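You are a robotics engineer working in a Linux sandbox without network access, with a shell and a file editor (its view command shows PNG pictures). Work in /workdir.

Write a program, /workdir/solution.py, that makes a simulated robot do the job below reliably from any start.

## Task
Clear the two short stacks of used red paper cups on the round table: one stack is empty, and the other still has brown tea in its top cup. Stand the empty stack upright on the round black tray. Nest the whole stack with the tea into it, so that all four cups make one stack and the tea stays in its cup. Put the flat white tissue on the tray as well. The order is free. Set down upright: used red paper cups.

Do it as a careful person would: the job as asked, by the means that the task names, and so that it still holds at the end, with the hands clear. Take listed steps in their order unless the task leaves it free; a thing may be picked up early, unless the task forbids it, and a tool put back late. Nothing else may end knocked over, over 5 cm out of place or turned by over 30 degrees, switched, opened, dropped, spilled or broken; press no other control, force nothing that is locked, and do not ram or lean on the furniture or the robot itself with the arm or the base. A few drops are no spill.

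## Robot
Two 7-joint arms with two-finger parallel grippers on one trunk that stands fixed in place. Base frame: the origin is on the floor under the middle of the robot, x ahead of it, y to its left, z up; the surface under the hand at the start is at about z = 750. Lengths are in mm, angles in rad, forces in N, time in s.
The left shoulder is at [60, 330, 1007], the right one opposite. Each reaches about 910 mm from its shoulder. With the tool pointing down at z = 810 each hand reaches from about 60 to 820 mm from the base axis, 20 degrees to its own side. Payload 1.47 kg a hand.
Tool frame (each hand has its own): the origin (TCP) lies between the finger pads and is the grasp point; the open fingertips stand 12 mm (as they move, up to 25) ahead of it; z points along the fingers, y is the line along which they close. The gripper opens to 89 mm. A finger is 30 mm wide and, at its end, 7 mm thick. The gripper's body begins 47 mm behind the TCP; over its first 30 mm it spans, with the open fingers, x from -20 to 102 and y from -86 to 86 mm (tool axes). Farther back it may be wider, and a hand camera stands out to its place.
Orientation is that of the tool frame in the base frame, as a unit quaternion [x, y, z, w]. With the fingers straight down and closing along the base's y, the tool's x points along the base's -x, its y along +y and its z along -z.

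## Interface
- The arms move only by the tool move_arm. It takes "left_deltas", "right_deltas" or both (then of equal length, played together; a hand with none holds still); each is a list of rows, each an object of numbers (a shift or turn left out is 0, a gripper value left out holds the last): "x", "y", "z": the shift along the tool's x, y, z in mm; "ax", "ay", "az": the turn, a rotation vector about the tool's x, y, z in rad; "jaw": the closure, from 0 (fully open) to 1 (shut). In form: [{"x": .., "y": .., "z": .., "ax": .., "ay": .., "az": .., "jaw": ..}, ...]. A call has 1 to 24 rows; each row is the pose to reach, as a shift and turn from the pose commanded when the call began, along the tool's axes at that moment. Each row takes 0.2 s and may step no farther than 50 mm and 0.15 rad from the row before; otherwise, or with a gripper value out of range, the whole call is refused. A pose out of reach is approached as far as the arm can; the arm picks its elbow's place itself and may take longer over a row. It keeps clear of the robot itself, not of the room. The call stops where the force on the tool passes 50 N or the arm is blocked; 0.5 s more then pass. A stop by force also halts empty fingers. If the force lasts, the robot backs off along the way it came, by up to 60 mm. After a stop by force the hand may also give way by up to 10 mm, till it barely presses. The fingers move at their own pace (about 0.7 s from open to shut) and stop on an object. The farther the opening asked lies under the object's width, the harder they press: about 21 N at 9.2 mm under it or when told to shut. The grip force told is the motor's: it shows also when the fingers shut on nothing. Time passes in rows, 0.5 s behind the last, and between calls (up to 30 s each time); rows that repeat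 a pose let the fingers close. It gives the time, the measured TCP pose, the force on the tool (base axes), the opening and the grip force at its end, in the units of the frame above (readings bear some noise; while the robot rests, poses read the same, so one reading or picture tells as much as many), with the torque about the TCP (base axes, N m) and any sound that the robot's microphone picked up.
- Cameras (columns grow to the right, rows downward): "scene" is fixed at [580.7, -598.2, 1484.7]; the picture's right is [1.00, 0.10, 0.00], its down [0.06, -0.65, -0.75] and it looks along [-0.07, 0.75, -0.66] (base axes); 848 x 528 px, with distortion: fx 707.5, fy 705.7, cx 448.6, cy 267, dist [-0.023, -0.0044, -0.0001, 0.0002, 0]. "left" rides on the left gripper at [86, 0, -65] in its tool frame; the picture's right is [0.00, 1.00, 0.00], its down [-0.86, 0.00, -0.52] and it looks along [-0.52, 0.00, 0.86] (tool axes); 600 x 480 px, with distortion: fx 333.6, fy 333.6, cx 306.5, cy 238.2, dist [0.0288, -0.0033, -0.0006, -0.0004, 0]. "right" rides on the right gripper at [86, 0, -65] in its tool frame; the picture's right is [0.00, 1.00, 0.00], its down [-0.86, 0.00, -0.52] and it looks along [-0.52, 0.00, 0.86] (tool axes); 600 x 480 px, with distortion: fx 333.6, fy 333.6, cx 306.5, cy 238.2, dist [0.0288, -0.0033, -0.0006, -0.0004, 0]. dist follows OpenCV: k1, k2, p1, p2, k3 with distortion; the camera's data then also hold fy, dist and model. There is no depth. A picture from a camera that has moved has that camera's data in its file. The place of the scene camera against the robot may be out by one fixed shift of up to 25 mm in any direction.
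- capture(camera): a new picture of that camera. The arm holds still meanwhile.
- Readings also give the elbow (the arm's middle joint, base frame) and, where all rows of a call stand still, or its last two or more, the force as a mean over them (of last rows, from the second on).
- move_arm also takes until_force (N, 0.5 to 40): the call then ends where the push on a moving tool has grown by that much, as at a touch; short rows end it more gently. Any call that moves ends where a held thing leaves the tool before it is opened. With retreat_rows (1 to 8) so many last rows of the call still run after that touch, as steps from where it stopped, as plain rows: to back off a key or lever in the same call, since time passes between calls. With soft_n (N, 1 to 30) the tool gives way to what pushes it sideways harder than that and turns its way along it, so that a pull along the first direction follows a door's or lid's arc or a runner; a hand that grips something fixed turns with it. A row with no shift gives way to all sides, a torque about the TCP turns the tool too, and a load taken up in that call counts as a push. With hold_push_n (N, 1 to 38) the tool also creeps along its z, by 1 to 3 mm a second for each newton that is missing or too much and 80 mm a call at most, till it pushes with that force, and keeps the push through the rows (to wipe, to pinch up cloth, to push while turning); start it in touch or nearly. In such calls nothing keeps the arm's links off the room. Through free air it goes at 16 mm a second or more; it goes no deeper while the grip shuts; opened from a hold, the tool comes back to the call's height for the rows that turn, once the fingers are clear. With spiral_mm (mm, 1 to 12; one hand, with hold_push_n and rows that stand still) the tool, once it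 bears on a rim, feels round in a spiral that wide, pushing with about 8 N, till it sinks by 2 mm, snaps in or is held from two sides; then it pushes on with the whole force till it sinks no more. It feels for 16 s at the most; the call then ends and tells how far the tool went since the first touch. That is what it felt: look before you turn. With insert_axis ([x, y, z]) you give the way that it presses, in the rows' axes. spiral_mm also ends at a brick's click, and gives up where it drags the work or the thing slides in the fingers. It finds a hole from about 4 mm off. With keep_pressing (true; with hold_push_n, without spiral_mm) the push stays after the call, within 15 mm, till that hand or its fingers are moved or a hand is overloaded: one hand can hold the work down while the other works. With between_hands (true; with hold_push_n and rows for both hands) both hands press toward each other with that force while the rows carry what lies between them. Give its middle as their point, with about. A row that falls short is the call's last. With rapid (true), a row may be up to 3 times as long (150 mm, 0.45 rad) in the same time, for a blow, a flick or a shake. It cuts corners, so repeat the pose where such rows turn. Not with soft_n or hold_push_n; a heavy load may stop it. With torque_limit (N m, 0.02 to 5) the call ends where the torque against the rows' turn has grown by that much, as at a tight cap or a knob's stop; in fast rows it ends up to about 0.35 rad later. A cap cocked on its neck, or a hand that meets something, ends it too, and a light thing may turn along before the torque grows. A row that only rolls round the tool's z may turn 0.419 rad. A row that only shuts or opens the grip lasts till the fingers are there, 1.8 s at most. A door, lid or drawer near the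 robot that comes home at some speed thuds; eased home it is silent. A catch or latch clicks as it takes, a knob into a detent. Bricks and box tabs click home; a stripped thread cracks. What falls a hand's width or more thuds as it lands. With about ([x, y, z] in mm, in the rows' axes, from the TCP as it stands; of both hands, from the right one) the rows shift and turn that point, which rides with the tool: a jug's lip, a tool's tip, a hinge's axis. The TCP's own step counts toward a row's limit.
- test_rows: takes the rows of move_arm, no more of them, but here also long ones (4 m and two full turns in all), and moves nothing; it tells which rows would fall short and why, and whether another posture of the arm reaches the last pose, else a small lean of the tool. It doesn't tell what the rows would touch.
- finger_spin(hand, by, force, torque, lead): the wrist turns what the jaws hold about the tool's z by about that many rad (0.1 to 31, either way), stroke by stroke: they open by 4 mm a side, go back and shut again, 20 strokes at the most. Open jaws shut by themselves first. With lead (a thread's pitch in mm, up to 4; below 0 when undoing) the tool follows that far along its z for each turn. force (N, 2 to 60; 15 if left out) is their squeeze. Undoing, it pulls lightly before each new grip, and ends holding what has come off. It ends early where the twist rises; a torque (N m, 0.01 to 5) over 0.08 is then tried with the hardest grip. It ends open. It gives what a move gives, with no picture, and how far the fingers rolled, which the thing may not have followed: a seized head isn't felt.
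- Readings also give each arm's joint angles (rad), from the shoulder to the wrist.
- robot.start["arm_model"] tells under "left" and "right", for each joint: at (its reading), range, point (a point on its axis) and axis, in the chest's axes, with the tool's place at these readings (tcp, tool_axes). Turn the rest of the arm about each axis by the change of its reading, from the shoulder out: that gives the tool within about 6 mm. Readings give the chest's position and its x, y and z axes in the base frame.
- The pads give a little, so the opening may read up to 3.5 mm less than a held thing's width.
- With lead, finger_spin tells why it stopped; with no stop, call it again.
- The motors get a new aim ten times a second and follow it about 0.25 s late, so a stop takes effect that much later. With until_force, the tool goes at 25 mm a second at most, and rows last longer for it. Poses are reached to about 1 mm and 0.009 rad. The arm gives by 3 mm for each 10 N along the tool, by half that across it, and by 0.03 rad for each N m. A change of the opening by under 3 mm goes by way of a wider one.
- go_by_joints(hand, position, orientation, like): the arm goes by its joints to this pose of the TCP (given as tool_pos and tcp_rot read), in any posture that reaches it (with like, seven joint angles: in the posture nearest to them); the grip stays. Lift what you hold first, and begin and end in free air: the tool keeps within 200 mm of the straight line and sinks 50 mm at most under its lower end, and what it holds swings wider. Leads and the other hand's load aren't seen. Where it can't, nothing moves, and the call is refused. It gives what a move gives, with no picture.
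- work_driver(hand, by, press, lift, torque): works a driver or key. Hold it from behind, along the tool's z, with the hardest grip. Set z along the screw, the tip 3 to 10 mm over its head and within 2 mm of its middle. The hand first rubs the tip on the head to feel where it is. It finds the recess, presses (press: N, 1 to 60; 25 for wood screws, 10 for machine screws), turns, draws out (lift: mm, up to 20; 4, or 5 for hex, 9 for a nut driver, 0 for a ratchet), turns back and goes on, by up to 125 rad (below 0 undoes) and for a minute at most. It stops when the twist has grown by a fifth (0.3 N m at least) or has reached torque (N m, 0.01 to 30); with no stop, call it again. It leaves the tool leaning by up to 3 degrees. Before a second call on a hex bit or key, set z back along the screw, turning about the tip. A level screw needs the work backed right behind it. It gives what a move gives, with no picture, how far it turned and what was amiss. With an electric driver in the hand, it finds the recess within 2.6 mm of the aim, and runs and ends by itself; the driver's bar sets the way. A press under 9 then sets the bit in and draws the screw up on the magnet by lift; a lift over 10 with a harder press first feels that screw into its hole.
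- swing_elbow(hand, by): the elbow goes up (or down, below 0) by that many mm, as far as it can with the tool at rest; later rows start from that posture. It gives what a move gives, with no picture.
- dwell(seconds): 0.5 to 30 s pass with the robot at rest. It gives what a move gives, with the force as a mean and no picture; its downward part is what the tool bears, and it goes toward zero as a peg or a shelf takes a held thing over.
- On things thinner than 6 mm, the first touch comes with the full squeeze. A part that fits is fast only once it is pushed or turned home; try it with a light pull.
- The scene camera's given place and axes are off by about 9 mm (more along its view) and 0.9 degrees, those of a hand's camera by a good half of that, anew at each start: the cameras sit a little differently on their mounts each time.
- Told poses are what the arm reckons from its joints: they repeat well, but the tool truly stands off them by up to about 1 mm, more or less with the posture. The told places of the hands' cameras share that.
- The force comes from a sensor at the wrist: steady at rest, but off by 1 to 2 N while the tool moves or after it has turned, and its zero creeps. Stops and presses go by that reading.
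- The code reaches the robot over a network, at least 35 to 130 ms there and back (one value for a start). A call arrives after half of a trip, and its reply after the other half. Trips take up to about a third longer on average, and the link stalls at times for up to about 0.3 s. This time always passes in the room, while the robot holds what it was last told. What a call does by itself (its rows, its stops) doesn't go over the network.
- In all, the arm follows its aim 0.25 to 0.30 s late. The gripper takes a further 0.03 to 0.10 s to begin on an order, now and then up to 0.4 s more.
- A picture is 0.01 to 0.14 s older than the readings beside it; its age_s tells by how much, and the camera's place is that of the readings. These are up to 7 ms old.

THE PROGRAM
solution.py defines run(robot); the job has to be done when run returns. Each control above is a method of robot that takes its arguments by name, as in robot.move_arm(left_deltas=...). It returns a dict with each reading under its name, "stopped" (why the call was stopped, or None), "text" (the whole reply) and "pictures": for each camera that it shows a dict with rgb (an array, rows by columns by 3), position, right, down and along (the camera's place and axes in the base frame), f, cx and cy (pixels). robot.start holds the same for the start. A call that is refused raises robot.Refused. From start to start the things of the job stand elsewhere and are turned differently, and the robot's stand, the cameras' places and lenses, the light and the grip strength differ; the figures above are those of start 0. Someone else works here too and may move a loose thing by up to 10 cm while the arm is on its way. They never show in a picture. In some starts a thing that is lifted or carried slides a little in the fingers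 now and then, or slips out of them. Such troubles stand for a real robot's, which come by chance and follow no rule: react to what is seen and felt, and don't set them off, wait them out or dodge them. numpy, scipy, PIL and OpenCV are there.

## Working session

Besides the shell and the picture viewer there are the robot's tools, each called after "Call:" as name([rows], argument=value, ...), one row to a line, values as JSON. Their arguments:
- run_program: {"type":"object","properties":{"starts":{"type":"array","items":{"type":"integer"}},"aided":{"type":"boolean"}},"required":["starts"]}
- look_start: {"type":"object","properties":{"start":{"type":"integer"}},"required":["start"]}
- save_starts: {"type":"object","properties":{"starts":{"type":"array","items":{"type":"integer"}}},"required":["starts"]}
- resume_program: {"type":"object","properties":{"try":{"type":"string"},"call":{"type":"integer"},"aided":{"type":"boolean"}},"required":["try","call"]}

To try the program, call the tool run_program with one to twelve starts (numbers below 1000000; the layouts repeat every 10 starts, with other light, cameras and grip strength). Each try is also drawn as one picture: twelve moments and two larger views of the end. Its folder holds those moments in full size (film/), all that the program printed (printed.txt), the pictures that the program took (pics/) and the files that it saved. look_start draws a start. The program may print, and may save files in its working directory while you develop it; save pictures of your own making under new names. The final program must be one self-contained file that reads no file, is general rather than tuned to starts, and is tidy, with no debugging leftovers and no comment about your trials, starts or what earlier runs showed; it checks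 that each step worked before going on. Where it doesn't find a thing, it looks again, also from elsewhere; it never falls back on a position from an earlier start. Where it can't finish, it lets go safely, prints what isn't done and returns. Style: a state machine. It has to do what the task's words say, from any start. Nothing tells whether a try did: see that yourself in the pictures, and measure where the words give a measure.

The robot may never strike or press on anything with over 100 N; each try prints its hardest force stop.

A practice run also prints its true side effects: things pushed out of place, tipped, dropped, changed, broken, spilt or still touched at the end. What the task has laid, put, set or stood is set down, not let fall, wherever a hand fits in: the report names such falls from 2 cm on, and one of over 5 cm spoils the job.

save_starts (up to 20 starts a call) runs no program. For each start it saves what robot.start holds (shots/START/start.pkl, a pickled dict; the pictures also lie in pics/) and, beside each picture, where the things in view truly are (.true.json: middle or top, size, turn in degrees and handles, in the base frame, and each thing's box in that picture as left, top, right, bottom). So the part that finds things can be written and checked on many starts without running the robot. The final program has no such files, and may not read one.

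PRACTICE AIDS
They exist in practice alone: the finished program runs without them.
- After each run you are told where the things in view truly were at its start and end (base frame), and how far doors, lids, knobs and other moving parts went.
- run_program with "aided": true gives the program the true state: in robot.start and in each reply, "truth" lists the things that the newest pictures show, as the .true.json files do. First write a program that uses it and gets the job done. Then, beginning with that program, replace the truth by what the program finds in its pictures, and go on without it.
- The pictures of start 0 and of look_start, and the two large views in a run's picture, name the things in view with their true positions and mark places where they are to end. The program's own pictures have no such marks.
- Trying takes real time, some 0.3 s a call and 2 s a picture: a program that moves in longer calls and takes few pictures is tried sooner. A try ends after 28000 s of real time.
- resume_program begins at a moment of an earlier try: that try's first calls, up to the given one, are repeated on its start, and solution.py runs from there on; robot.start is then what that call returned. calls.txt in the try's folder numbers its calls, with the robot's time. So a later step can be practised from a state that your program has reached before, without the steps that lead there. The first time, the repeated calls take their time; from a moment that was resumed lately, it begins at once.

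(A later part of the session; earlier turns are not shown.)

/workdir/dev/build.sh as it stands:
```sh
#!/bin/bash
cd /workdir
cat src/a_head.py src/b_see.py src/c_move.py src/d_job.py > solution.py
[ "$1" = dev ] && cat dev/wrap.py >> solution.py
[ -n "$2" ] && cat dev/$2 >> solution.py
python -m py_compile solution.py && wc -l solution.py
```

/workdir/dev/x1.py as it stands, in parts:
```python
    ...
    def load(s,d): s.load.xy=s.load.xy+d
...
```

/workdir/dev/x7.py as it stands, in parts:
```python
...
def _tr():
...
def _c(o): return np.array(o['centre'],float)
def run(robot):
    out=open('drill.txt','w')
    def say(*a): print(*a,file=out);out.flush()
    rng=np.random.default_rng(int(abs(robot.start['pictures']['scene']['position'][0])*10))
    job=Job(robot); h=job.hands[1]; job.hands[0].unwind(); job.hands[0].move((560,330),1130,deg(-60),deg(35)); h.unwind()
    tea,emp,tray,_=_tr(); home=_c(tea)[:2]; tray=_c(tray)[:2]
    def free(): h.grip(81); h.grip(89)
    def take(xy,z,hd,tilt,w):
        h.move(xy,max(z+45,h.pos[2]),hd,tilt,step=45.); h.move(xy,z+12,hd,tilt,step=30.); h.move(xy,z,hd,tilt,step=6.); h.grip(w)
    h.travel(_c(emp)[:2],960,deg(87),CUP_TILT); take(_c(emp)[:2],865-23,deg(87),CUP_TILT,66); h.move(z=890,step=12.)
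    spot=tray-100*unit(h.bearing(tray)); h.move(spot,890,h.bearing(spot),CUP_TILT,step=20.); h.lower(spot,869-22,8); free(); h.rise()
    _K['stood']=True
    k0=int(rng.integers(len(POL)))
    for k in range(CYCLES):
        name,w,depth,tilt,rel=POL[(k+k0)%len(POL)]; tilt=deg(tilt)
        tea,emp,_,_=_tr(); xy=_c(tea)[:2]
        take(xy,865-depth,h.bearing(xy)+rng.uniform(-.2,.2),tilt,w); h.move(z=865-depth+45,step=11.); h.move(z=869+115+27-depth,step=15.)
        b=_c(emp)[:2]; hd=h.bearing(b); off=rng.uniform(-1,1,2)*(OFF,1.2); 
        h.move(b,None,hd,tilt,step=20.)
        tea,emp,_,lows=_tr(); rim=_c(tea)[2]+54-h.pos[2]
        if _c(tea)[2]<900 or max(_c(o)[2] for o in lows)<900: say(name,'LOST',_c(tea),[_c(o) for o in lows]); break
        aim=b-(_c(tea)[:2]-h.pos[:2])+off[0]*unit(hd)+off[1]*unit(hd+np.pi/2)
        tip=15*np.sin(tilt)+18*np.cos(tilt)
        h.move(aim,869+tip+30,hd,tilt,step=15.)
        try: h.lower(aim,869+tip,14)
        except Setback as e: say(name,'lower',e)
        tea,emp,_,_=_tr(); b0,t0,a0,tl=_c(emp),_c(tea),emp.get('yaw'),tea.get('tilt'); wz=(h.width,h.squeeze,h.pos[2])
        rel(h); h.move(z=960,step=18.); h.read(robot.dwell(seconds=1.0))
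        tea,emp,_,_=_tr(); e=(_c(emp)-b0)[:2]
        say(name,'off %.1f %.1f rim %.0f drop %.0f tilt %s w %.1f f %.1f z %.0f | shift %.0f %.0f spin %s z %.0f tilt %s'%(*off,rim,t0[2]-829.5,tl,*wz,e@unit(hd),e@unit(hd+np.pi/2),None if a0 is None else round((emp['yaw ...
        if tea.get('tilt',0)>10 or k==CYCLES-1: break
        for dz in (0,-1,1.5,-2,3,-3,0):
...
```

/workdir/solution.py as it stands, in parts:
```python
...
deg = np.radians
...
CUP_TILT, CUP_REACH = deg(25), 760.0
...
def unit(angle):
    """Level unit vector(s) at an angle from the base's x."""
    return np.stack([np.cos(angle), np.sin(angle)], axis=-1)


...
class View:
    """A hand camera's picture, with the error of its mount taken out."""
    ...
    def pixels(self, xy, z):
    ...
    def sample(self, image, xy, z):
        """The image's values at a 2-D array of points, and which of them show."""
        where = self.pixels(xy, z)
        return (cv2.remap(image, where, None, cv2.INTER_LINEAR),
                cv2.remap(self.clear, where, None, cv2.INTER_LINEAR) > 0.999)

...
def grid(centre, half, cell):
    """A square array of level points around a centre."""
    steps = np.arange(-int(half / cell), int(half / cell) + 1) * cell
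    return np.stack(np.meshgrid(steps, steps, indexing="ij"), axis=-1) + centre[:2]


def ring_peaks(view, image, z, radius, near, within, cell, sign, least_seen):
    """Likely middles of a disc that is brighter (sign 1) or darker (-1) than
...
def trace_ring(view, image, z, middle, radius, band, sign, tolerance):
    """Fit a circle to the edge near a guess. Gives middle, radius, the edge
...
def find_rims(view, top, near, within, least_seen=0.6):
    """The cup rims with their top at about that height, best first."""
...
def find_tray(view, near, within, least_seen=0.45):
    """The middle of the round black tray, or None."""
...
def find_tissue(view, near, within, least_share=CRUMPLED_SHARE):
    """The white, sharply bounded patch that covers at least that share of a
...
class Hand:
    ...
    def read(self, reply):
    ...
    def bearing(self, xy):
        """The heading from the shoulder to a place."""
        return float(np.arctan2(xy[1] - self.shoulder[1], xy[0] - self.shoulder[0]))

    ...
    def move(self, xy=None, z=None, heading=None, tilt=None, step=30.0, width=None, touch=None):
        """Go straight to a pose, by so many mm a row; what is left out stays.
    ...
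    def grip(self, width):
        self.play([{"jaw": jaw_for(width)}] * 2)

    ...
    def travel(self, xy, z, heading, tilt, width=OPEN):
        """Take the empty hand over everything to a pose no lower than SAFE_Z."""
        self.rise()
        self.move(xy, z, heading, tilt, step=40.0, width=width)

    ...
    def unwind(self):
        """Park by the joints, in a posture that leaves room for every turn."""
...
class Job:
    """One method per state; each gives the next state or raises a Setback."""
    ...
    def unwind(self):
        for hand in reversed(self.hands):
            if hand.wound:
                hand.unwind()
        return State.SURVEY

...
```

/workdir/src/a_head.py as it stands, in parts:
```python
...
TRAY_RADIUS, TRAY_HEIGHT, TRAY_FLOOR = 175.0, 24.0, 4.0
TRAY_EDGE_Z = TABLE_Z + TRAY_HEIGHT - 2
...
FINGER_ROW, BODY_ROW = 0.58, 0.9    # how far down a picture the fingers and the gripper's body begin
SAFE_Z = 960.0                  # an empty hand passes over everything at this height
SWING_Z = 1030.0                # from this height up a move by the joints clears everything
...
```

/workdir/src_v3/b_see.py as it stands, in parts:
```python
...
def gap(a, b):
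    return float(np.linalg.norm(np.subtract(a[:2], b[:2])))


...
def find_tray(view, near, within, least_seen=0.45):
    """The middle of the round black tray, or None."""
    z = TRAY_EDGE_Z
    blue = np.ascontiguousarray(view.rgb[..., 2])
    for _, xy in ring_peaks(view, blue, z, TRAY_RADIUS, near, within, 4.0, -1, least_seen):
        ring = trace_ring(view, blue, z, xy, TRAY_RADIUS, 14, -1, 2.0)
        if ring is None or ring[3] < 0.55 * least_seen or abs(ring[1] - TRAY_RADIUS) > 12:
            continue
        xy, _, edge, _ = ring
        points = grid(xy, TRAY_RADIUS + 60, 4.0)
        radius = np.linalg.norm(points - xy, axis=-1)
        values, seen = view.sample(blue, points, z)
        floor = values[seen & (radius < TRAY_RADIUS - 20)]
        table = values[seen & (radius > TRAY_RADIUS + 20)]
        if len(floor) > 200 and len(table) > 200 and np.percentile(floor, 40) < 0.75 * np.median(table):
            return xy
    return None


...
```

View /workdir/runs/062_start808/film.png

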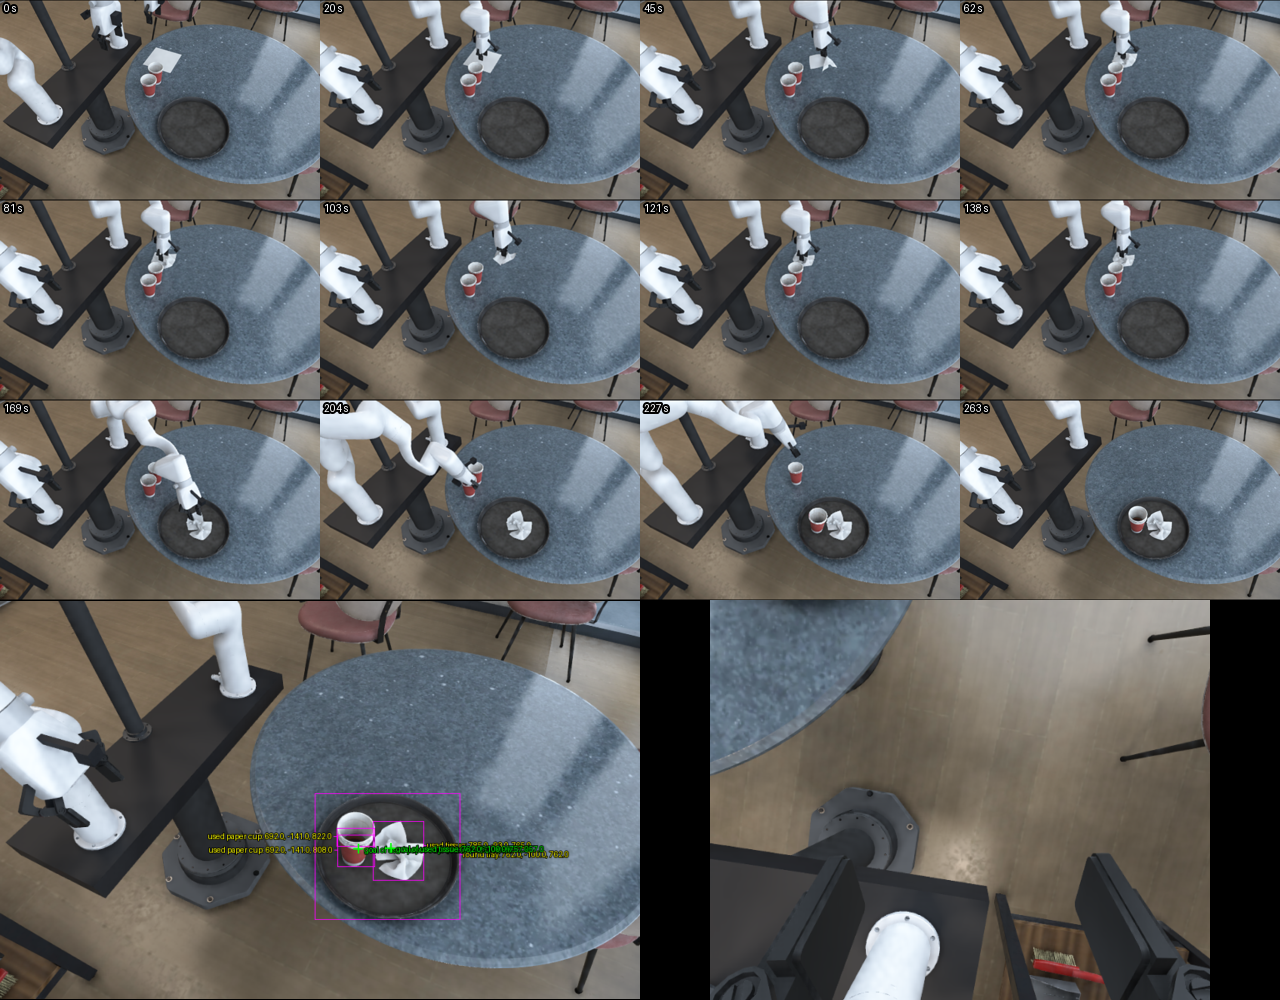

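```bash
cd /workdir && cat > dev/t808.py <<'E'
import sys,json,numpy as np,cv2
from PIL import Image
import importlib.util
sp=importlib.util.spec_from_file_location('s','/workdir/solution.py');S=importlib.util.module_from_spec(sp);sys.modules['s']=S;sp.loader.exec_module(S)
ims=[]
for n in ('024','057','089'):
    f='runs/062_start808/pics/%s_left'%n
    j=json.load(open(f+'.json')); j['rgb']=np.array(Image.open(f+'.png').convert('RGB')); v=S.View(j,np.zeros(6))
    blue=np.ascontiguousarray(v.rgb[...,2]); z=S.TRAY_EDGE_Z
    print(n,v.eye,S.find_tray(v,np.array([762.,-100]),130,0.3))
    im=j['rgb'].copy()
    for sc,xy in S.ring_peaks(v,blue,z,175,np.array([762.,-100]),130,4.0,-1,0.3):
        ring=S.trace_ring(v,blue,z,xy,175,14,-1,2.0)
        print('  peak',round(sc,2),xy,None if ring is None else (ring[0].round(),round(ring[1]),ring[3]))
        if ring:
            pts=S.grid(ring[0],235,4.);r=np.linalg.norm(pts-ring[0],axis=-1);val,seen=v.sample(blue,pts,z)
            fl=val[seen&(r<155)];tb=val[seen&(r>195)];print('   ',len(fl),len(tb),np.percentile(fl,40),np.median(tb))
    for p in v.pixels(np.array([762.,-100])+175*S.unit(np.linspace(0,6.28,60)),z): cv2.circle(im,tuple(int(k) for k in p),2,(0,255,0),-1)
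    ims.append(im)
Image.fromarray(np.hstack(ims)).save('dev/t808.png')
E
python dev/t808.py
```

```text
024 [ 797.5 -106.9 1025.6] [ 757.01468257 -103.86111427]
  peak 0.82 [ 762. -108.] (array([ 757., -104.]), 187, 0.6583333333333333)
    4394 2507 77.0 162.3252
057 [ 800.8 -103.8 1023.1] None
  peak 0.57 [ 770. -112.] (array([ 756., -104.]), 187, 0.5333333333333333)
    4385 2413 80.91211 155.4375
089 [ 800.6 -103.9 1022.8] [ 757.08117501 -104.5633627 ]
  peak 0.62 [ 770. -108.] (array([ 757., -105.]), 186, 0.575)
    4394 2400 82.94141 154.63135
```

View /workdir/dev/t808.png

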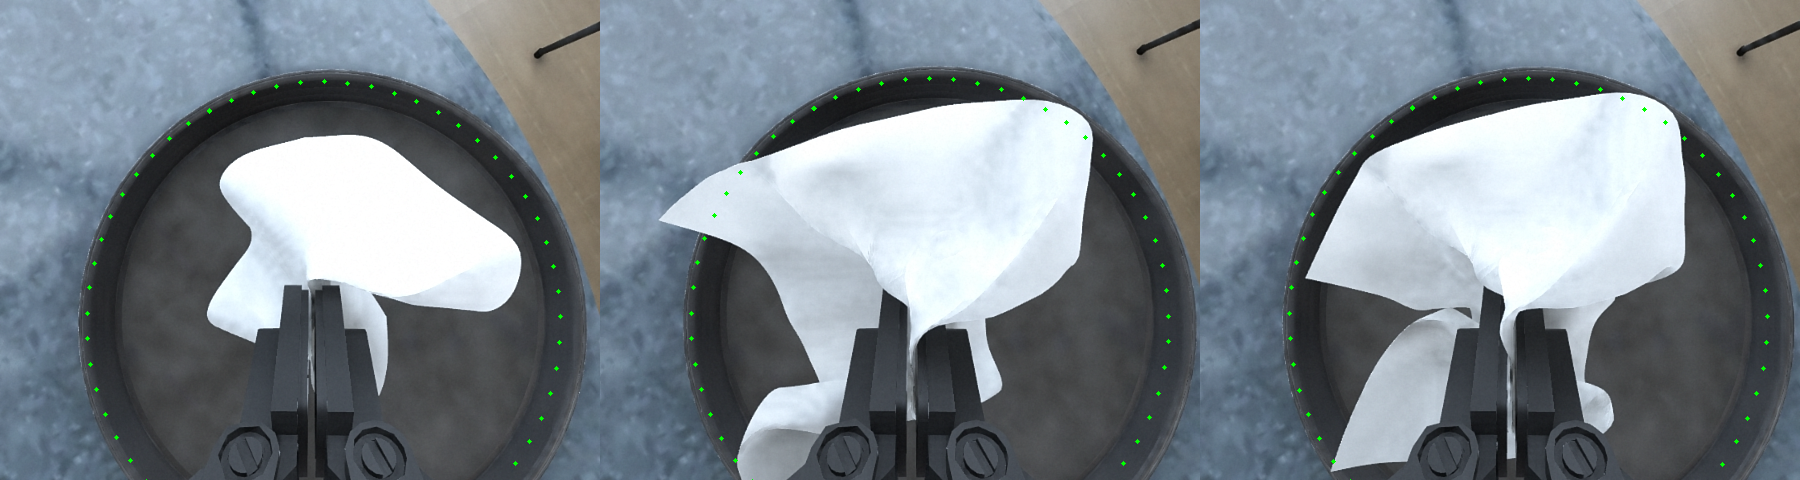

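```bash
cd /workdir && cp solution.py final_v4.py && python - <<'E'
def sub(f,a,b):
    s=open(f).read(); assert s.count(a)==1,(f,a); open(f,'w').write(s.replace(a,b))
sub('src/b_see.py','''    z = TRAY_EDGE_Z
    blue = np.ascontiguousarray(view.rgb[..., 2])
    for _, xy in ring_peaks(view, blue, z, TRAY_RADIUS, near, within, 4.0, -1, least_seen):
        ring = trace_ring''','''    blue = np.ascontiguousarray(view.rgb[..., 2])
    guesses = ((z, xy) for z in TRAY_EDGE_Z + np.array([0, 1, -1]) * MOUNT_ERROR
               for _, xy in ring_peaks(view, blue, z, TRAY_RADIUS, near, within, 4.0, -1, least_seen))
    for z, xy in guesses:
        ring = trace_ring''')
sub('src/a_head.py','''SAFE_Z = 960.0 ''','''MOUNT_ERROR = 15.0              # how far along its view a hand's camera may stand off its told place
SAFE_Z = 960.0 ''')
E
dev/build.sh; ls runs/062_start800; ls runs | sed 's/_start.*//' | sort | uniq -c | tail -20 | tr '\n' ' '
cat > dev/trayreg.py <<'E'
import sys,json,glob,os,numpy as np,importlib.util
from PIL import Image
from multiprocessing import Pool
def load(n,f):
    sp=importlib.util.spec_from_file_location(n,f);S=importlib.util.module_from_spec(sp);sys.modules[n]=S;sp.loader.exec_module(S);return S
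A=load('a','/workdir/final_v4.py');B=load('b','/workdir/solution.py')
TR={0:(753,113),1:(776,-9),2:(735,112),3:(712,-4),4:(683,32),5:(777,-38),6:(718,67),7:(714,111),8:(762,-100),9:(742,54)}
def one(d):
    t=np.array(TR[int(d.split('start')[1])%10],float);out=[]
    for f in sorted(glob.glob(d+'/pics/*.json')):
        if 'scene' in f or '000_' in f: continue
        j=json.load(open(f))
        if 'position' not in j: continue
        j['rgb']=np.array(Image.open(f[:-5]+'.png').convert('RGB'))
        e=j['position']
        kind='high' if e[2]>1140 else 'carry' if ('left' in f and 1000<e[2]<1045 and e[0]>680) else None
        if not kind: continue
        r=[]
        for S in (A,B):
            v=S.View(j,np.zeros(6)); x=S.find_tray(v,v.eye,330) if kind=='high' else S.find_tray(v,t,130,0.3)
            r.append(-1 if x is None else round(S.gap(x,t)))
        out.append((kind,f,*r))
    return out
R=sum(Pool(4).map(one,sys.argv[1:]),[])
for k in('high','carry'):
    a=np.array([r[2:] for r in R if r[0]==k]);print(k,len(a),'found',(a>=0).sum(0),'max',a.max(0))
for r in R:
    if r[2]!=r[3]: print(r)
E
```

```text
972 solution.py
calls.txt
film
film.png
pics
printed.txt
solution.py
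      1 043       1 044       1 045       1 046       1 047       1 048       2 049       2 050       2 051       1 052       1 053       1 054       1 055       1 056       1 057       1 058      12 059      12 060       8 061      12 062 
```

```bash
cd /workdir && ls -d runs/0[3-6]*_start* | wc -l; time python dev/trayreg.py $(ls -d runs/062_* runs/060_* runs/059_* runs/03[0-9]_* 2>/dev/null) 2>&1 | tail -50
```

```text
109
high 464 found [210 214] max [23 25]
carry 50 found [49 50] max [11 11]
('high', 'runs/036_start329083/pics/034_left.json', -1, 6)
('high', 'runs/036_start329083/pics/071_right.json', -1, 18)
('high', 'runs/036_start35214/pics/034_left.json', -1, 25)
('high', 'runs/062_start806/pics/034_left.json', -1, 9)
('carry', 'runs/062_start808/pics/057_left.json', -1, 5)
real	0m41.927s
user	1m10.111s
sys	0m3.442s
```

```bash
cd /workdir && cat > dev/mreg.py <<'E'
import sys,json,glob,os,numpy as np,importlib.util
from PIL import Image
from multiprocessing import Pool
sp=importlib.util.spec_from_file_location('b','/workdir/solution.py');S=importlib.util.module_from_spec(sp);sys.modules['b']=S;sp.loader.exec_module(S)
TR={0:(753,113),1:(776,-9),2:(735,112),3:(712,-4),4:(683,32),5:(777,-38),6:(718,67),7:(714,111),8:(762,-100),9:(742,54)}
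def one(d):
    L=int(d.split('start')[1])%10
    t=np.array(TR[L],float);out=[]
    o=np.array([50 if L in(1,5,8) else 0,50 if L==8 else 0])
    fs=[f for f in sorted(glob.glob(d+'/pics/*.json')) if 'scene' not in f and '000_' not in f]
    cal=0
    for n,f in enumerate(fs):
        j=json.load(open(f)); j['rgb']=np.array(Image.open(f[:-5]+'.png').convert('RGB'))
        e=j['position']
        for dz in (-12,0,12):
            v=S.View(j,np.array([0,0,dz,0,0,0.]))
            if n==0:
                r=S.find_rims(v,750+122,v.eye,330); out.append(('rims',dz,len(r)==2,f))
                x=S.find_tissue(v,v.eye,330,S.FLAT_SHARE); out.append(('tissue0',dz,bool(x and x.whole),f))
            if n==1: out.append(('tray',dz,S.find_tray(v,v.eye,330) is not None,f))
            if n in(2,3) and e[2]<1100: out.append(('tis%d'%n,dz,S.find_tissue(v,o+(365,246),45,0.04) is not None,f))
            if 'left' in f and 1000<e[2]<1045 and e[0]>680: out.append(('carry',dz,S.find_tray(v,t,130,0.3) is not None,f))
    return out
R=sum(Pool(4).map(one,sys.argv[1:]),[])
for k in sorted({r[0] for r in R}):
    print(k,[ '%d/%d'%(sum(r[2] for r in R if r[:2]==(k,dz)),sum(r[:2]==(k,dz) for r in R)) for dz in(-12,0,12)])
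print([ (r[0],r[1],r[3][5:]) for r in R if not r[2]][:30])
E
python dev/mreg.py $(ls -d runs/062_* runs/060_* runs/059_* runs/036_* 2>/dev/null | head -60)
```

```text
carry ['26/26', '26/26', '26/26']
rims ['24/24', '24/24', '24/24']
tis2 ['24/24', '24/24', '24/24']
tis3 ['24/24', '24/24', '24/24']
tissue0 ['24/24', '24/24', '24/24']
tray ['24/24', '24/24', '24/24']
[]
```

```bash
cd /workdir && cp solution.py final_v5.py && python - <<'E'
s=open('dev/x7.py').read()
head=s[:s.index('def run(robot)')]
open('dev/x11.py','w').write(head+'''
def run(robot):
    out=open('drill.txt','w')
    def say(*a): print(*a,file=out);out.flush()
    rng=np.random.default_rng(int(abs(robot.start['pictures']['scene']['position'][0])*10))
    job=Job(robot); h=job.hands[1]; job.hands[0].unwind(); job.hands[0].move((520,330),1130,deg(-60),deg(35)); h.unwind()
    tea,emp,tray,_=_tr(); home=_c(tea)[:2]
    h.travel(home,960,h.bearing(home),CUP_TILT)
    for k in range(12):
        depth=2
        tea,emp,_,_=_tr(); xy=_c(tea)[:2]+rng.uniform(-1,1,2); hd=h.bearing(xy)+rng.uniform(-.15,.15)
        h.move(xy,900,hd,CUP_TILT,step=20.); h.move(xy,865-depth,hd,CUP_TILT,step=8.); h.grip(66)
        z0=_c(_tr()[0])[2]-h.pos[2]; log=[]
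        lost=False
        for a in (dict(xy=xy,z=865-depth+45,step=11.),dict(z=1000,step=15.),dict(xy=home+(160,-40),step=20.),'look',dict(xy=home+(230,0),step=20.),dict(xy=home,step=20.),dict(z=880,step=12.)):
            if a=='look': h.read(robot.dwell(seconds=1.0))
            else: h.move(**a)
            tea,emp,_,lows=_tr(); low=min(lows,key=lambda o:np.linalg.norm(_c(o)-_c(tea)))
            log.append('%.0f/%.0f'%(z0-(_c(tea)[2]-h.pos[2]),h.squeeze))
            if np.linalg.norm(_c(low)-_c(tea))>12 or z0-(_c(tea)[2]-h.pos[2])>25: lost=True; break
        say(depth,'LOST' if lost else 'ok',' '.join(log),'w',h.width)
        if lost: break
        h.move(home,h.pos[2]-(_c(tea)[2]-811)+0.5,step=3.); h.grip(81); h.grip(89)
''')
E
dev/build.sh dev x11.py
```

```text
1060 solution.py
```

Call:
run_program(starts=[500,501,502,503,504,505,506,507,508,509,10432,677], aided=true)

```text
start 500: the program ran to its end; ended at 299 s after 160 calls; force stops 0; side effects: none; picture: runs/063_start500/film.png
truly, at the start (base frame, mm): used paper cup middle [420.0, -46.0, 804.0], turned 15.0 degrees; round tray middle [753.0, 113.0, 762.0], turned -6.0 degrees; used paper cup middle [413.0, 52.0, 804.0], turned 120.0 degrees; cup a top [420.0, -46.0, 764.0], turned -90.0 degrees; used tissue middle [365.0, 246.0, 750.0], its own corners [[270.0, 341.0, 750.0], [270.0, 151.0, 750.0], [460.0, 151.0, 750.0], [460.0, 341.0, 750.0]], 100% lying open; lipstick-stained paper cup middle [420.0, -46.0, 811.0], turned -90.0 degrees; paper cup of cold tea middle [413.0, 52.0, 811.0], turned -90.0 degrees
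truly, at the end (base frame, mm): used paper cup middle [420.0, -46.0, 804.0], turned 15.0 degrees; round tray middle [753.0, 113.0, 762.0], turned -6.0 degrees; used paper cup middle [413.0, 53.0, 804.0], turned 122.0 degrees; used tissue middle [365.0, 246.0, 750.0], its own corners [[270.0, 341.0, 750.0], [270.0, 151.0, 750.0], [460.0, 151.0, 750.0], [460.0, 341.0, 750.0]], 100% lying open; paper cup of cold tea middle [413.0, 53.0, 811.0], turned -88.0 degrees; lipstick-stained paper cup middle [420.0, -46.0, 811.0], turned -90.0 degrees

start 501: the program ran to its end; ended at 286 s after 160 calls; force stops 0; side effects: none; picture: runs/063_start501/film.png
truly, at the start (base frame, mm): used paper cup middle [470.0, -46.0, 804.0], turned 15.0 degrees; round tray middle [776.0, -9.0, 762.0], turned 14.0 degrees; used paper cup middle [463.0, 52.0, 804.0], turned 120.0 degrees; used tissue middle [415.0, 246.0, 750.0], its own corners [[320.0, 341.0, 750.0], [320.0, 151.0, 750.0], [510.0, 151.0, 750.0], [510.0, 341.0, 750.0]], 100% lying open; lipstick-stained paper cup middle [470.0, -46.0, 811.0], turned -90.0 degrees; paper cup of cold tea middle [463.0, 52.0, 811.0], turned -90.0 degrees
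truly, at the end (base frame, mm): used paper cup middle [470.0, -46.0, 804.0], turned 15.0 degrees; round tray middle [776.0, -9.0, 762.0], turned 14.0 degrees; used paper cup middle [463.0, 52.0, 804.0], turned 121.0 degrees; used tissue middle [415.0, 246.0, 750.0], its own corners [[320.0, 341.0, 750.0], [320.0, 151.0, 750.0], [510.0, 151.0, 750.0], [510.0, 341.0, 750.0]], 100% lying open; paper cup of cold tea middle [463.0, 52.0, 811.0], turned -89.0 degrees; lipstick-stained paper cup middle [470.0, -46.0, 811.0], turned -90.0 degrees

start 502: the program ran to its end; ended at 288 s after 160 calls; force stops 0; side effects: none; picture: runs/063_start502/film.png
truly, at the start (base frame, mm): used paper cup middle [420.0, -46.0, 804.0], turned 15.0 degrees; round tray middle [735.0, 112.0, 762.0], turned -167.0 degrees; used paper cup middle [413.0, 52.0, 804.0], turned 120.0 degrees; cup a top [420.0, -46.0, 764.0], turned -90.0 degrees; used tissue middle [365.0, 246.0, 750.0], its own corners [[270.0, 341.0, 750.0], [270.0, 151.0, 750.0], [460.0, 151.0, 750.0], [460.0, 341.0, 750.0]], 100% lying open; lipstick-stained paper cup middle [420.0, -46.0, 811.0], turned -90.0 degrees; paper cup of cold tea middle [413.0, 52.0, 811.0], turned -90.0 degrees
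truly, at the end (base frame, mm): used paper cup middle [420.0, -46.0, 804.0], turned 15.0 degrees; round tray middle [735.0, 112.0, 762.0], turned -167.0 degrees; used paper cup middle [415.0, 53.0, 804.0], turned 120.0 degrees; cup a top [420.0, -46.0, 764.0], turned -90.0 degrees; used tissue middle [365.0, 246.0, 750.0], its own corners [[270.0, 341.0, 750.0], [270.0, 151.0, 750.0], [460.0, 151.0, 750.0], [460.0, 341.0, 750.0]], 100% lying open; paper cup of cold tea middle [415.0, 53.0, 811.0], turned -89.0 degrees; lipstick-stained paper cup middle [420.0, -46.0, 811.0], turned -90.0 degrees

start 503: the program ran to its end; ended at 296 s after 160 calls; force stops 0; side effects: none; picture: runs/063_start503/film.png
truly, at the start (base frame, mm): used paper cup middle [420.0, -46.0, 804.0], turned 15.0 degrees; round tray middle [712.0, -4.0, 762.0], turned -113.0 degrees; used paper cup middle [413.0, 52.0, 804.0], turned 120.0 degrees; cup a top [420.0, -46.0, 764.0], turned -90.0 degrees; used tissue middle [365.0, 246.0, 750.0], its own corners [[270.0, 341.0, 750.0], [270.0, 151.0, 750.0], [460.0, 151.0, 750.0], [460.0, 341.0, 750.0]], 100% lying open; lipstick-stained paper cup middle [420.0, -46.0, 811.0], turned -90.0 degrees; paper cup of cold tea middle [413.0, 52.0, 811.0], turned -90.0 degrees
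truly, at the end (base frame, mm): used paper cup middle [420.0, -46.0, 804.0], turned 15.0 degrees; round tray middle [712.0, -4.0, 762.0], turned -113.0 degrees; used paper cup middle [413.0, 52.0, 804.0], turned 123.0 degrees; cup a top [420.0, -46.0, 764.0], turned -90.0 degrees; used tissue middle [365.0, 246.0, 750.0], its own corners [[270.0, 341.0, 750.0], [270.0, 151.0, 750.0], [460.0, 151.0, 750.0], [460.0, 341.0, 750.0]], 100% lying open; paper cup of cold tea middle [413.0, 52.0, 811.0], turned -87.0 degrees; lipstick-stained paper cup middle [420.0, -46.0, 811.0], turned -90.0 degrees

start 504: the program ran to its end; ended at 299 s after 160 calls; force stops 0; side effects: none; picture: runs/063_start504/film.png
truly, at the start (base frame, mm): used paper cup middle [420.0, -46.0, 804.0], turned 15.0 degrees; round tray middle [683.0, 32.0, 762.0], turned -175.0 degrees; used paper cup middle [413.0, 52.0, 804.0], turned 120.0 degrees; cup a top [420.0, -46.0, 764.0], turned -90.0 degrees; used tissue middle [365.0, 246.0, 750.0], its own corners [[270.0, 341.0, 750.0], [270.0, 151.0, 750.0], [460.0, 151.0, 750.0], [460.0, 341.0, 750.0]], 100% lying open; paper cup of cold tea middle [413.0, 52.0, 811.0], turned -90.0 degrees; lipstick-stained paper cup middle [420.0, -46.0, 811.0], turned -90.0 degrees
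truly, at the end (base frame, mm): used paper cup middle [420.0, -46.0, 804.0], turned 15.0 degrees; round tray middle [683.0, 32.0, 762.0], turned -175.0 degrees; used paper cup middle [412.0, 51.0, 804.0], turned 125.0 degrees; cup a top [420.0, -46.0, 764.0], turned -90.0 degrees; used tissue middle [365.0, 246.0, 750.0], its own corners [[270.0, 341.0, 750.0], [270.0, 151.0, 750.0], [460.0, 151.0, 750.0], [460.0, 341.0, 750.0]], 100% lying open; paper cup of cold tea middle [413.0, 51.0, 811.0], turned -85.0 degrees; lipstick-stained paper cup middle [420.0, -46.0, 811.0], turned -90.0 degrees

start 505: the program ran to its end; ended at 297 s after 160 calls; force stops 0; side effects: none; picture: runs/063_start505/film.png
truly, at the start (base frame, mm): used paper cup middle [470.0, -46.0, 804.0], turned 15.0 degrees; round tray middle [777.0, -38.0, 762.0], turned -4.0 degrees; used paper cup middle [463.0, 52.0, 804.0], turned 120.0 degrees; cup a top [470.0, -46.0, 764.0], turned -90.0 degrees; used tissue middle [415.0, 246.0, 750.0], its own corners [[320.0, 341.0, 750.0], [320.0, 151.0, 750.0], [510.0, 151.0, 750.0], [510.0, 341.0, 750.0]], 100% lying open; lipstick-stained paper cup middle [470.0, -46.0, 811.0], turned -90.0 degrees; paper cup of cold tea middle [463.0, 52.0, 811.0], turned -90.0 degrees
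truly, at the end (base frame, mm): used paper cup middle [470.0, -46.0, 804.0], turned 15.0 degrees; round tray middle [777.0, -38.0, 762.0], turned -4.0 degrees; used paper cup middle [464.0, 53.0, 804.0], turned 114.0 degrees; cup a top [470.0, -46.0, 764.0], turned -90.0 degrees; used tissue middle [415.0, 246.0, 750.0], its own corners [[320.0, 341.0, 750.0], [320.0, 151.0, 750.0], [510.0, 151.0, 750.0], [510.0, 341.0, 750.0]], 100% lying open; paper cup of cold tea middle [464.0, 54.0, 811.0], turned -96.0 degrees; lipstick-stained paper cup middle [470.0, -46.0, 811.0], turned -90.0 degrees

start 506: the program ran to its end; ended at 292 s after 160 calls; force stops 0; side effects: none; picture: runs/063_start506/film.png
truly, at the start (base frame, mm): used paper cup middle [420.0, -46.0, 804.0], turned 15.0 degrees; round tray middle [718.0, 67.0, 762.0], turned -102.0 degrees; used paper cup middle [413.0, 52.0, 804.0], turned 120.0 degrees; cup a top [420.0, -46.0, 764.0], turned -90.0 degrees; used tissue middle [365.0, 246.0, 750.0], its own corners [[270.0, 341.0, 750.0], [270.0, 151.0, 750.0], [460.0, 151.0, 750.0], [460.0, 341.0, 750.0]], 100% lying open; lipstick-stained paper cup middle [420.0, -46.0, 811.0], turned -90.0 degrees; paper cup of cold tea middle [413.0, 52.0, 811.0], turned -90.0 degrees
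truly, at the end (base frame, mm): used paper cup middle [420.0, -46.0, 804.0], turned 15.0 degrees; round tray middle [718.0, 67.0, 762.0], turned -102.0 degrees; used paper cup middle [412.0, 53.0, 804.0], turned 120.0 degrees; cup a top [420.0, -46.0, 764.0], turned -90.0 degrees; used tissue middle [365.0, 246.0, 750.0], its own corners [[270.0, 341.0, 750.0], [270.0, 151.0, 750.0], [460.0, 151.0, 750.0], [460.0, 341.0, 750.0]], 100% lying open; paper cup of cold tea middle [412.0, 53.0, 811.0], turned -89.0 degrees; lipstick-stained paper cup middle [420.0, -46.0, 811.0], turned -90.0 degrees

start 507: the program ran to its end; ended at 287 s after 160 calls; force stops 0; side effects: none; picture: runs/063_start507/film.png
truly, at the start (base frame, mm): used paper cup middle [420.0, -46.0, 804.0], turned 15.0 degrees; round tray middle [714.0, 111.0, 762.0], turned -70.0 degrees; used paper cup middle [413.0, 52.0, 804.0], turned 120.0 degrees; cup a top [420.0, -46.0, 764.0], turned -90.0 degrees; used tissue middle [365.0, 246.0, 750.0], its own corners [[270.0, 341.0, 750.0], [270.0, 151.0, 750.0], [460.0, 151.0, 750.0], [460.0, 341.0, 750.0]], 100% lying open; lipstick-stained paper cup middle [420.0, -46.0, 811.0], turned -90.0 degrees; paper cup of cold tea middle [413.0, 52.0, 811.0], turned -90.0 degrees
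truly, at the end (base frame, mm): used paper cup middle [420.0, -46.0, 804.0], turned 15.0 degrees; round tray middle [714.0, 111.0, 762.0], turned -70.0 degrees; used paper cup middle [413.0, 52.0, 804.0], turned 133.0 degrees; cup a top [420.0, -46.0, 764.0], turned -90.0 degrees; used tissue middle [365.0, 246.0, 750.0], its own corners [[270.0, 341.0, 750.0], [270.0, 151.0, 750.0], [460.0, 151.0, 750.0], [460.0, 341.0, 750.0]], 100% lying open; paper cup of cold tea middle [413.0, 52.0, 811.0], turned -77.0 degrees; lipstick-stained paper cup middle [420.0, -46.0, 811.0], turned -90.0 degrees

start 508: the program ran to its end; ended at 295 s after 160 calls; force stops 0; side effects: none; picture: runs/063_start508/film.png
truly, at the start (base frame, mm): used paper cup middle [470.0, 4.0, 804.0], turned 15.0 degrees; round tray middle [762.0, -100.0, 762.0], turned -165.0 degrees; used paper cup middle [463.0, 102.0, 804.0], turned 120.0 degrees; cup a top [470.0, 4.0, 764.0], turned -90.0 degrees; used tissue middle [415.0, 296.0, 750.0], its own corners [[320.0, 391.0, 750.0], [320.0, 201.0, 750.0], [510.0, 201.0, 750.0], [510.0, 391.0, 750.0]], 100% lying open; lipstick-stained paper cup middle [470.0, 4.0, 811.0], turned -90.0 degrees; paper cup of cold tea middle [463.0, 102.0, 811.0], turned -90.0 degrees
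truly, at the end (base frame, mm): used paper cup middle [470.0, 4.0, 804.0], turned 15.0 degrees; round tray middle [762.0, -100.0, 762.0], turned -165.0 degrees; used paper cup middle [463.0, 104.0, 804.0], turned 122.0 degrees; cup a top [470.0, 4.0, 764.0], turned -90.0 degrees; used tissue middle [415.0, 296.0, 750.0], its own corners [[320.0, 391.0, 750.0], [320.0, 201.0, 750.0], [510.0, 201.0, 750.0], [510.0, 391.0, 750.0]], 100% lying open; paper cup of cold tea middle [463.0, 104.0, 811.0], turned -88.0 degrees; lipstick-stained paper cup middle [470.0, 4.0, 811.0], turned -90.0 degrees

start 509: the program ran to its end; ended at 287 s after 160 calls; force stops 0; side effects: none; picture: runs/063_start509/film.png
truly, at the start (base frame, mm): used paper cup middle [420.0, -46.0, 804.0], turned 15.0 degrees; round tray middle [742.0, 54.0, 762.0], turned 175.0 degrees; used paper cup middle [413.0, 52.0, 804.0], turned 120.0 degrees; cup a top [420.0, -46.0, 764.0], turned -90.0 degrees; used tissue middle [365.0, 246.0, 750.0], its own corners [[270.0, 341.0, 750.0], [270.0, 151.0, 750.0], [460.0, 151.0, 750.0], [460.0, 341.0, 750.0]], 100% lying open; lipstick-stained paper cup middle [420.0, -46.0, 811.0], turned -90.0 degrees; paper cup of cold tea middle [413.0, 52.0, 811.0], turned -90.0 degrees
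truly, at the end (base frame, mm): used paper cup middle [420.0, -46.0, 804.0], turned 15.0 degrees; round tray middle [742.0, 54.0, 762.0], turned 175.0 degrees; used paper cup middle [414.0, 53.0, 804.0], turned 121.0 degrees; used tissue middle [365.0, 246.0, 750.0], its own corners [[270.0, 341.0, 750.0], [270.0, 151.0, 750.0], [460.0, 151.0, 750.0], [460.0, 341.0, 750.0]], 100% lying open; paper cup of cold tea middle [415.0, 53.0, 811.0], turned -89.0 degrees; lipstick-stained paper cup middle [420.0, -46.0, 811.0], turned -90.0 degrees

start 10432: the program ran to its end; ended at 306 s after 160 calls; force stops 0; side effects: none; picture: runs/063_start10432/film.png
truly, at the start (base frame, mm): used paper cup middle [420.0, -46.0, 804.0], turned 15.0 degrees; round tray middle [735.0, 112.0, 762.0], turned -167.0 degrees; used paper cup middle [413.0, 52.0, 804.0], turned 120.0 degrees; cup a top [420.0, -46.0, 764.0], turned -90.0 degrees; used tissue middle [365.0, 246.0, 750.0], its own corners [[270.0, 341.0, 750.0], [270.0, 151.0, 750.0], [460.0, 151.0, 750.0], [460.0, 341.0, 750.0]], 100% lying open; lipstick-stained paper cup middle [420.0, -46.0, 811.0], turned -90.0 degrees; paper cup of cold tea middle [413.0, 52.0, 811.0], turned -90.0 degrees
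truly, at the end (base frame, mm): used paper cup middle [420.0, -46.0, 804.0], turned 15.0 degrees; round tray middle [735.0, 112.0, 762.0], turned -167.0 degrees; used paper cup middle [415.0, 50.0, 804.0], turned 128.0 degrees; used tissue middle [365.0, 246.0, 750.0], its own corners [[270.0, 341.0, 750.0], [270.0, 151.0, 750.0], [460.0, 151.0, 750.0], [460.0, 341.0, 750.0]], 100% lying open; paper cup of cold tea middle [415.0, 50.0, 811.0], turned -82.0 degrees; lipstick-stained paper cup middle [420.0, -46.0, 811.0], turned -90.0 degrees

start 677: the program ran to its end; ended at 293 s after 160 calls; force stops 0; side effects: none; picture: runs/063_start677/film.png
truly, at the start (base frame, mm): used paper cup middle [420.0, -46.0, 804.0], turned 15.0 degrees; round tray middle [714.0, 111.0, 762.0], turned -70.0 degrees; used paper cup middle [413.0, 52.0, 804.0], turned 120.0 degrees; cup a top [420.0, -46.0, 764.0], turned -90.0 degrees; used tissue middle [365.0, 246.0, 750.0], its own corners [[270.0, 341.0, 750.0], [270.0, 151.0, 750.0], [460.0, 151.0, 750.0], [460.0, 341.0, 750.0]], 100% lying open; lipstick-stained paper cup middle [420.0, -46.0, 811.0], turned -90.0 degrees; paper cup of cold tea middle [413.0, 52.0, 811.0], turned -90.0 degrees
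truly, at the end (base frame, mm): used paper cup middle [420.0, -46.0, 804.0], turned 15.0 degrees; round tray middle [714.0, 111.0, 762.0], turned -70.0 degrees; used paper cup middle [412.0, 51.0, 804.0], turned 124.0 degrees; cup a top [420.0, -46.0, 764.0], turned -90.0 degrees; used tissue middle [365.0, 246.0, 750.0], its own corners [[270.0, 341.0, 750.0], [270.0, 151.0, 750.0], [460.0, 151.0, 750.0], [460.0, 341.0, 750.0]], 100% lying open; paper cup of cold tea middle [412.0, 51.0, 811.0], turned -86.0 degrees; lipstick-stained paper cup middle [420.0, -46.0, 811.0], turned -90.0 degrees
```

```bash
cd /workdir; dev/build.sh; python - <<'E'
import glob,collections,re
C=collections.Counter();n=0
for f in sorted(glob.glob('runs/063_*/drill.txt')):
    for l in open(f):
        p=re.findall(r'(-?\d+)/(-?\d+)',l);n+=1
        m=max(int(a) for a,b in p);C[m]+=1
        if m>=3 or 'LOST' in l or min(int(b) for a,b in p)<2: print(f[9:-10],l.strip())
print(n,sorted(C.items()))
E
head -4 runs/063_start500/drill.txt
```

```text
972 solution.py
start500 2 ok 3/12 4/11 4/11 4/11 4/11 4/10 4/11 w 69.5
start500 2 ok 1/12 1/12 3/11 3/10 3/11 2/10 3/10 w 69.5
start500 2 ok 0/10 0/11 -0/11 -0/11 -0/11 6/12 6/12 w 69.3
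start504 2 ok 1/16 1/11 2/10 2/11 8/11 7/11 7/11 w 69.5
start504 2 ok 1/11 0/10 3/11 3/10 3/10 2/10 3/10 w 69.5
start504 2 ok 2/18 4/12 4/11 4/11 4/11 4/11 3/11 w 69.5
start504 2 ok 0/10 0/10 4/10 4/10 5/10 4/11 4/10 w 69.5
start505 2 ok 2/0 2/10 3/10 3/10 3/11 3/10 3/11 w 69.9
start505 2 ok 4/14 5/14 6/11 6/10 7/10 7/10 7/10 w 69.5
start507 2 ok 1/11 1/10 5/10 5/11 5/10 5/10 4/10 w 69.9
start507 2 ok 1/11 0/11 1/11 1/10 0/10 4/10 4/10 w 69.9
start508 2 ok 2/11 5/12 6/12 5/12 5/12 5/12 5/12 w 68.8
start508 2 ok 1/12 4/12 4/11 4/12 4/12 4/12 4/12 w 69.1
start508 2 ok 1/10 1/12 1/11 2/11 1/12 4/12 4/11 w 69.1
start509 2 ok 0/11 0/11 0/11 -0/11 0/12 3/11 2/11 w 69.5
start509 2 ok 0/10 2/11 3/11 3/11 3/11 3/11 3/11 w 69.5
144 [(0, 21), (1, 70), (2, 37), (3, 5), (4, 5), (5, 2), (6, 2), (7, 1), (8, 1)]
2 ok 1/11 0/11 0/12 1/11 -0/12 0/11 1/12 w 69.5
2 ok 1/11 1/11 1/12 2/11 1/11 1/11 1/11 w 69.9
2 ok 0/11 1/11 0/12 0/11 1/11 1/11 2/11 w 69.5
2 ok 2/12 1/12 2/11 2/12 1/11 1/12 1/11 w 69.5
```

```bash
cd /workdir && cmp solution.py final_v5.py && echo same; awk 'length>115' solution.py | wc -l; grep -nE "open\(|truth|pickle|start [0-9]" solution.py; python -m pyflakes solution.py 2>&1 | head
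```

```text
same
0
python3.13: No module named pyflakes
```

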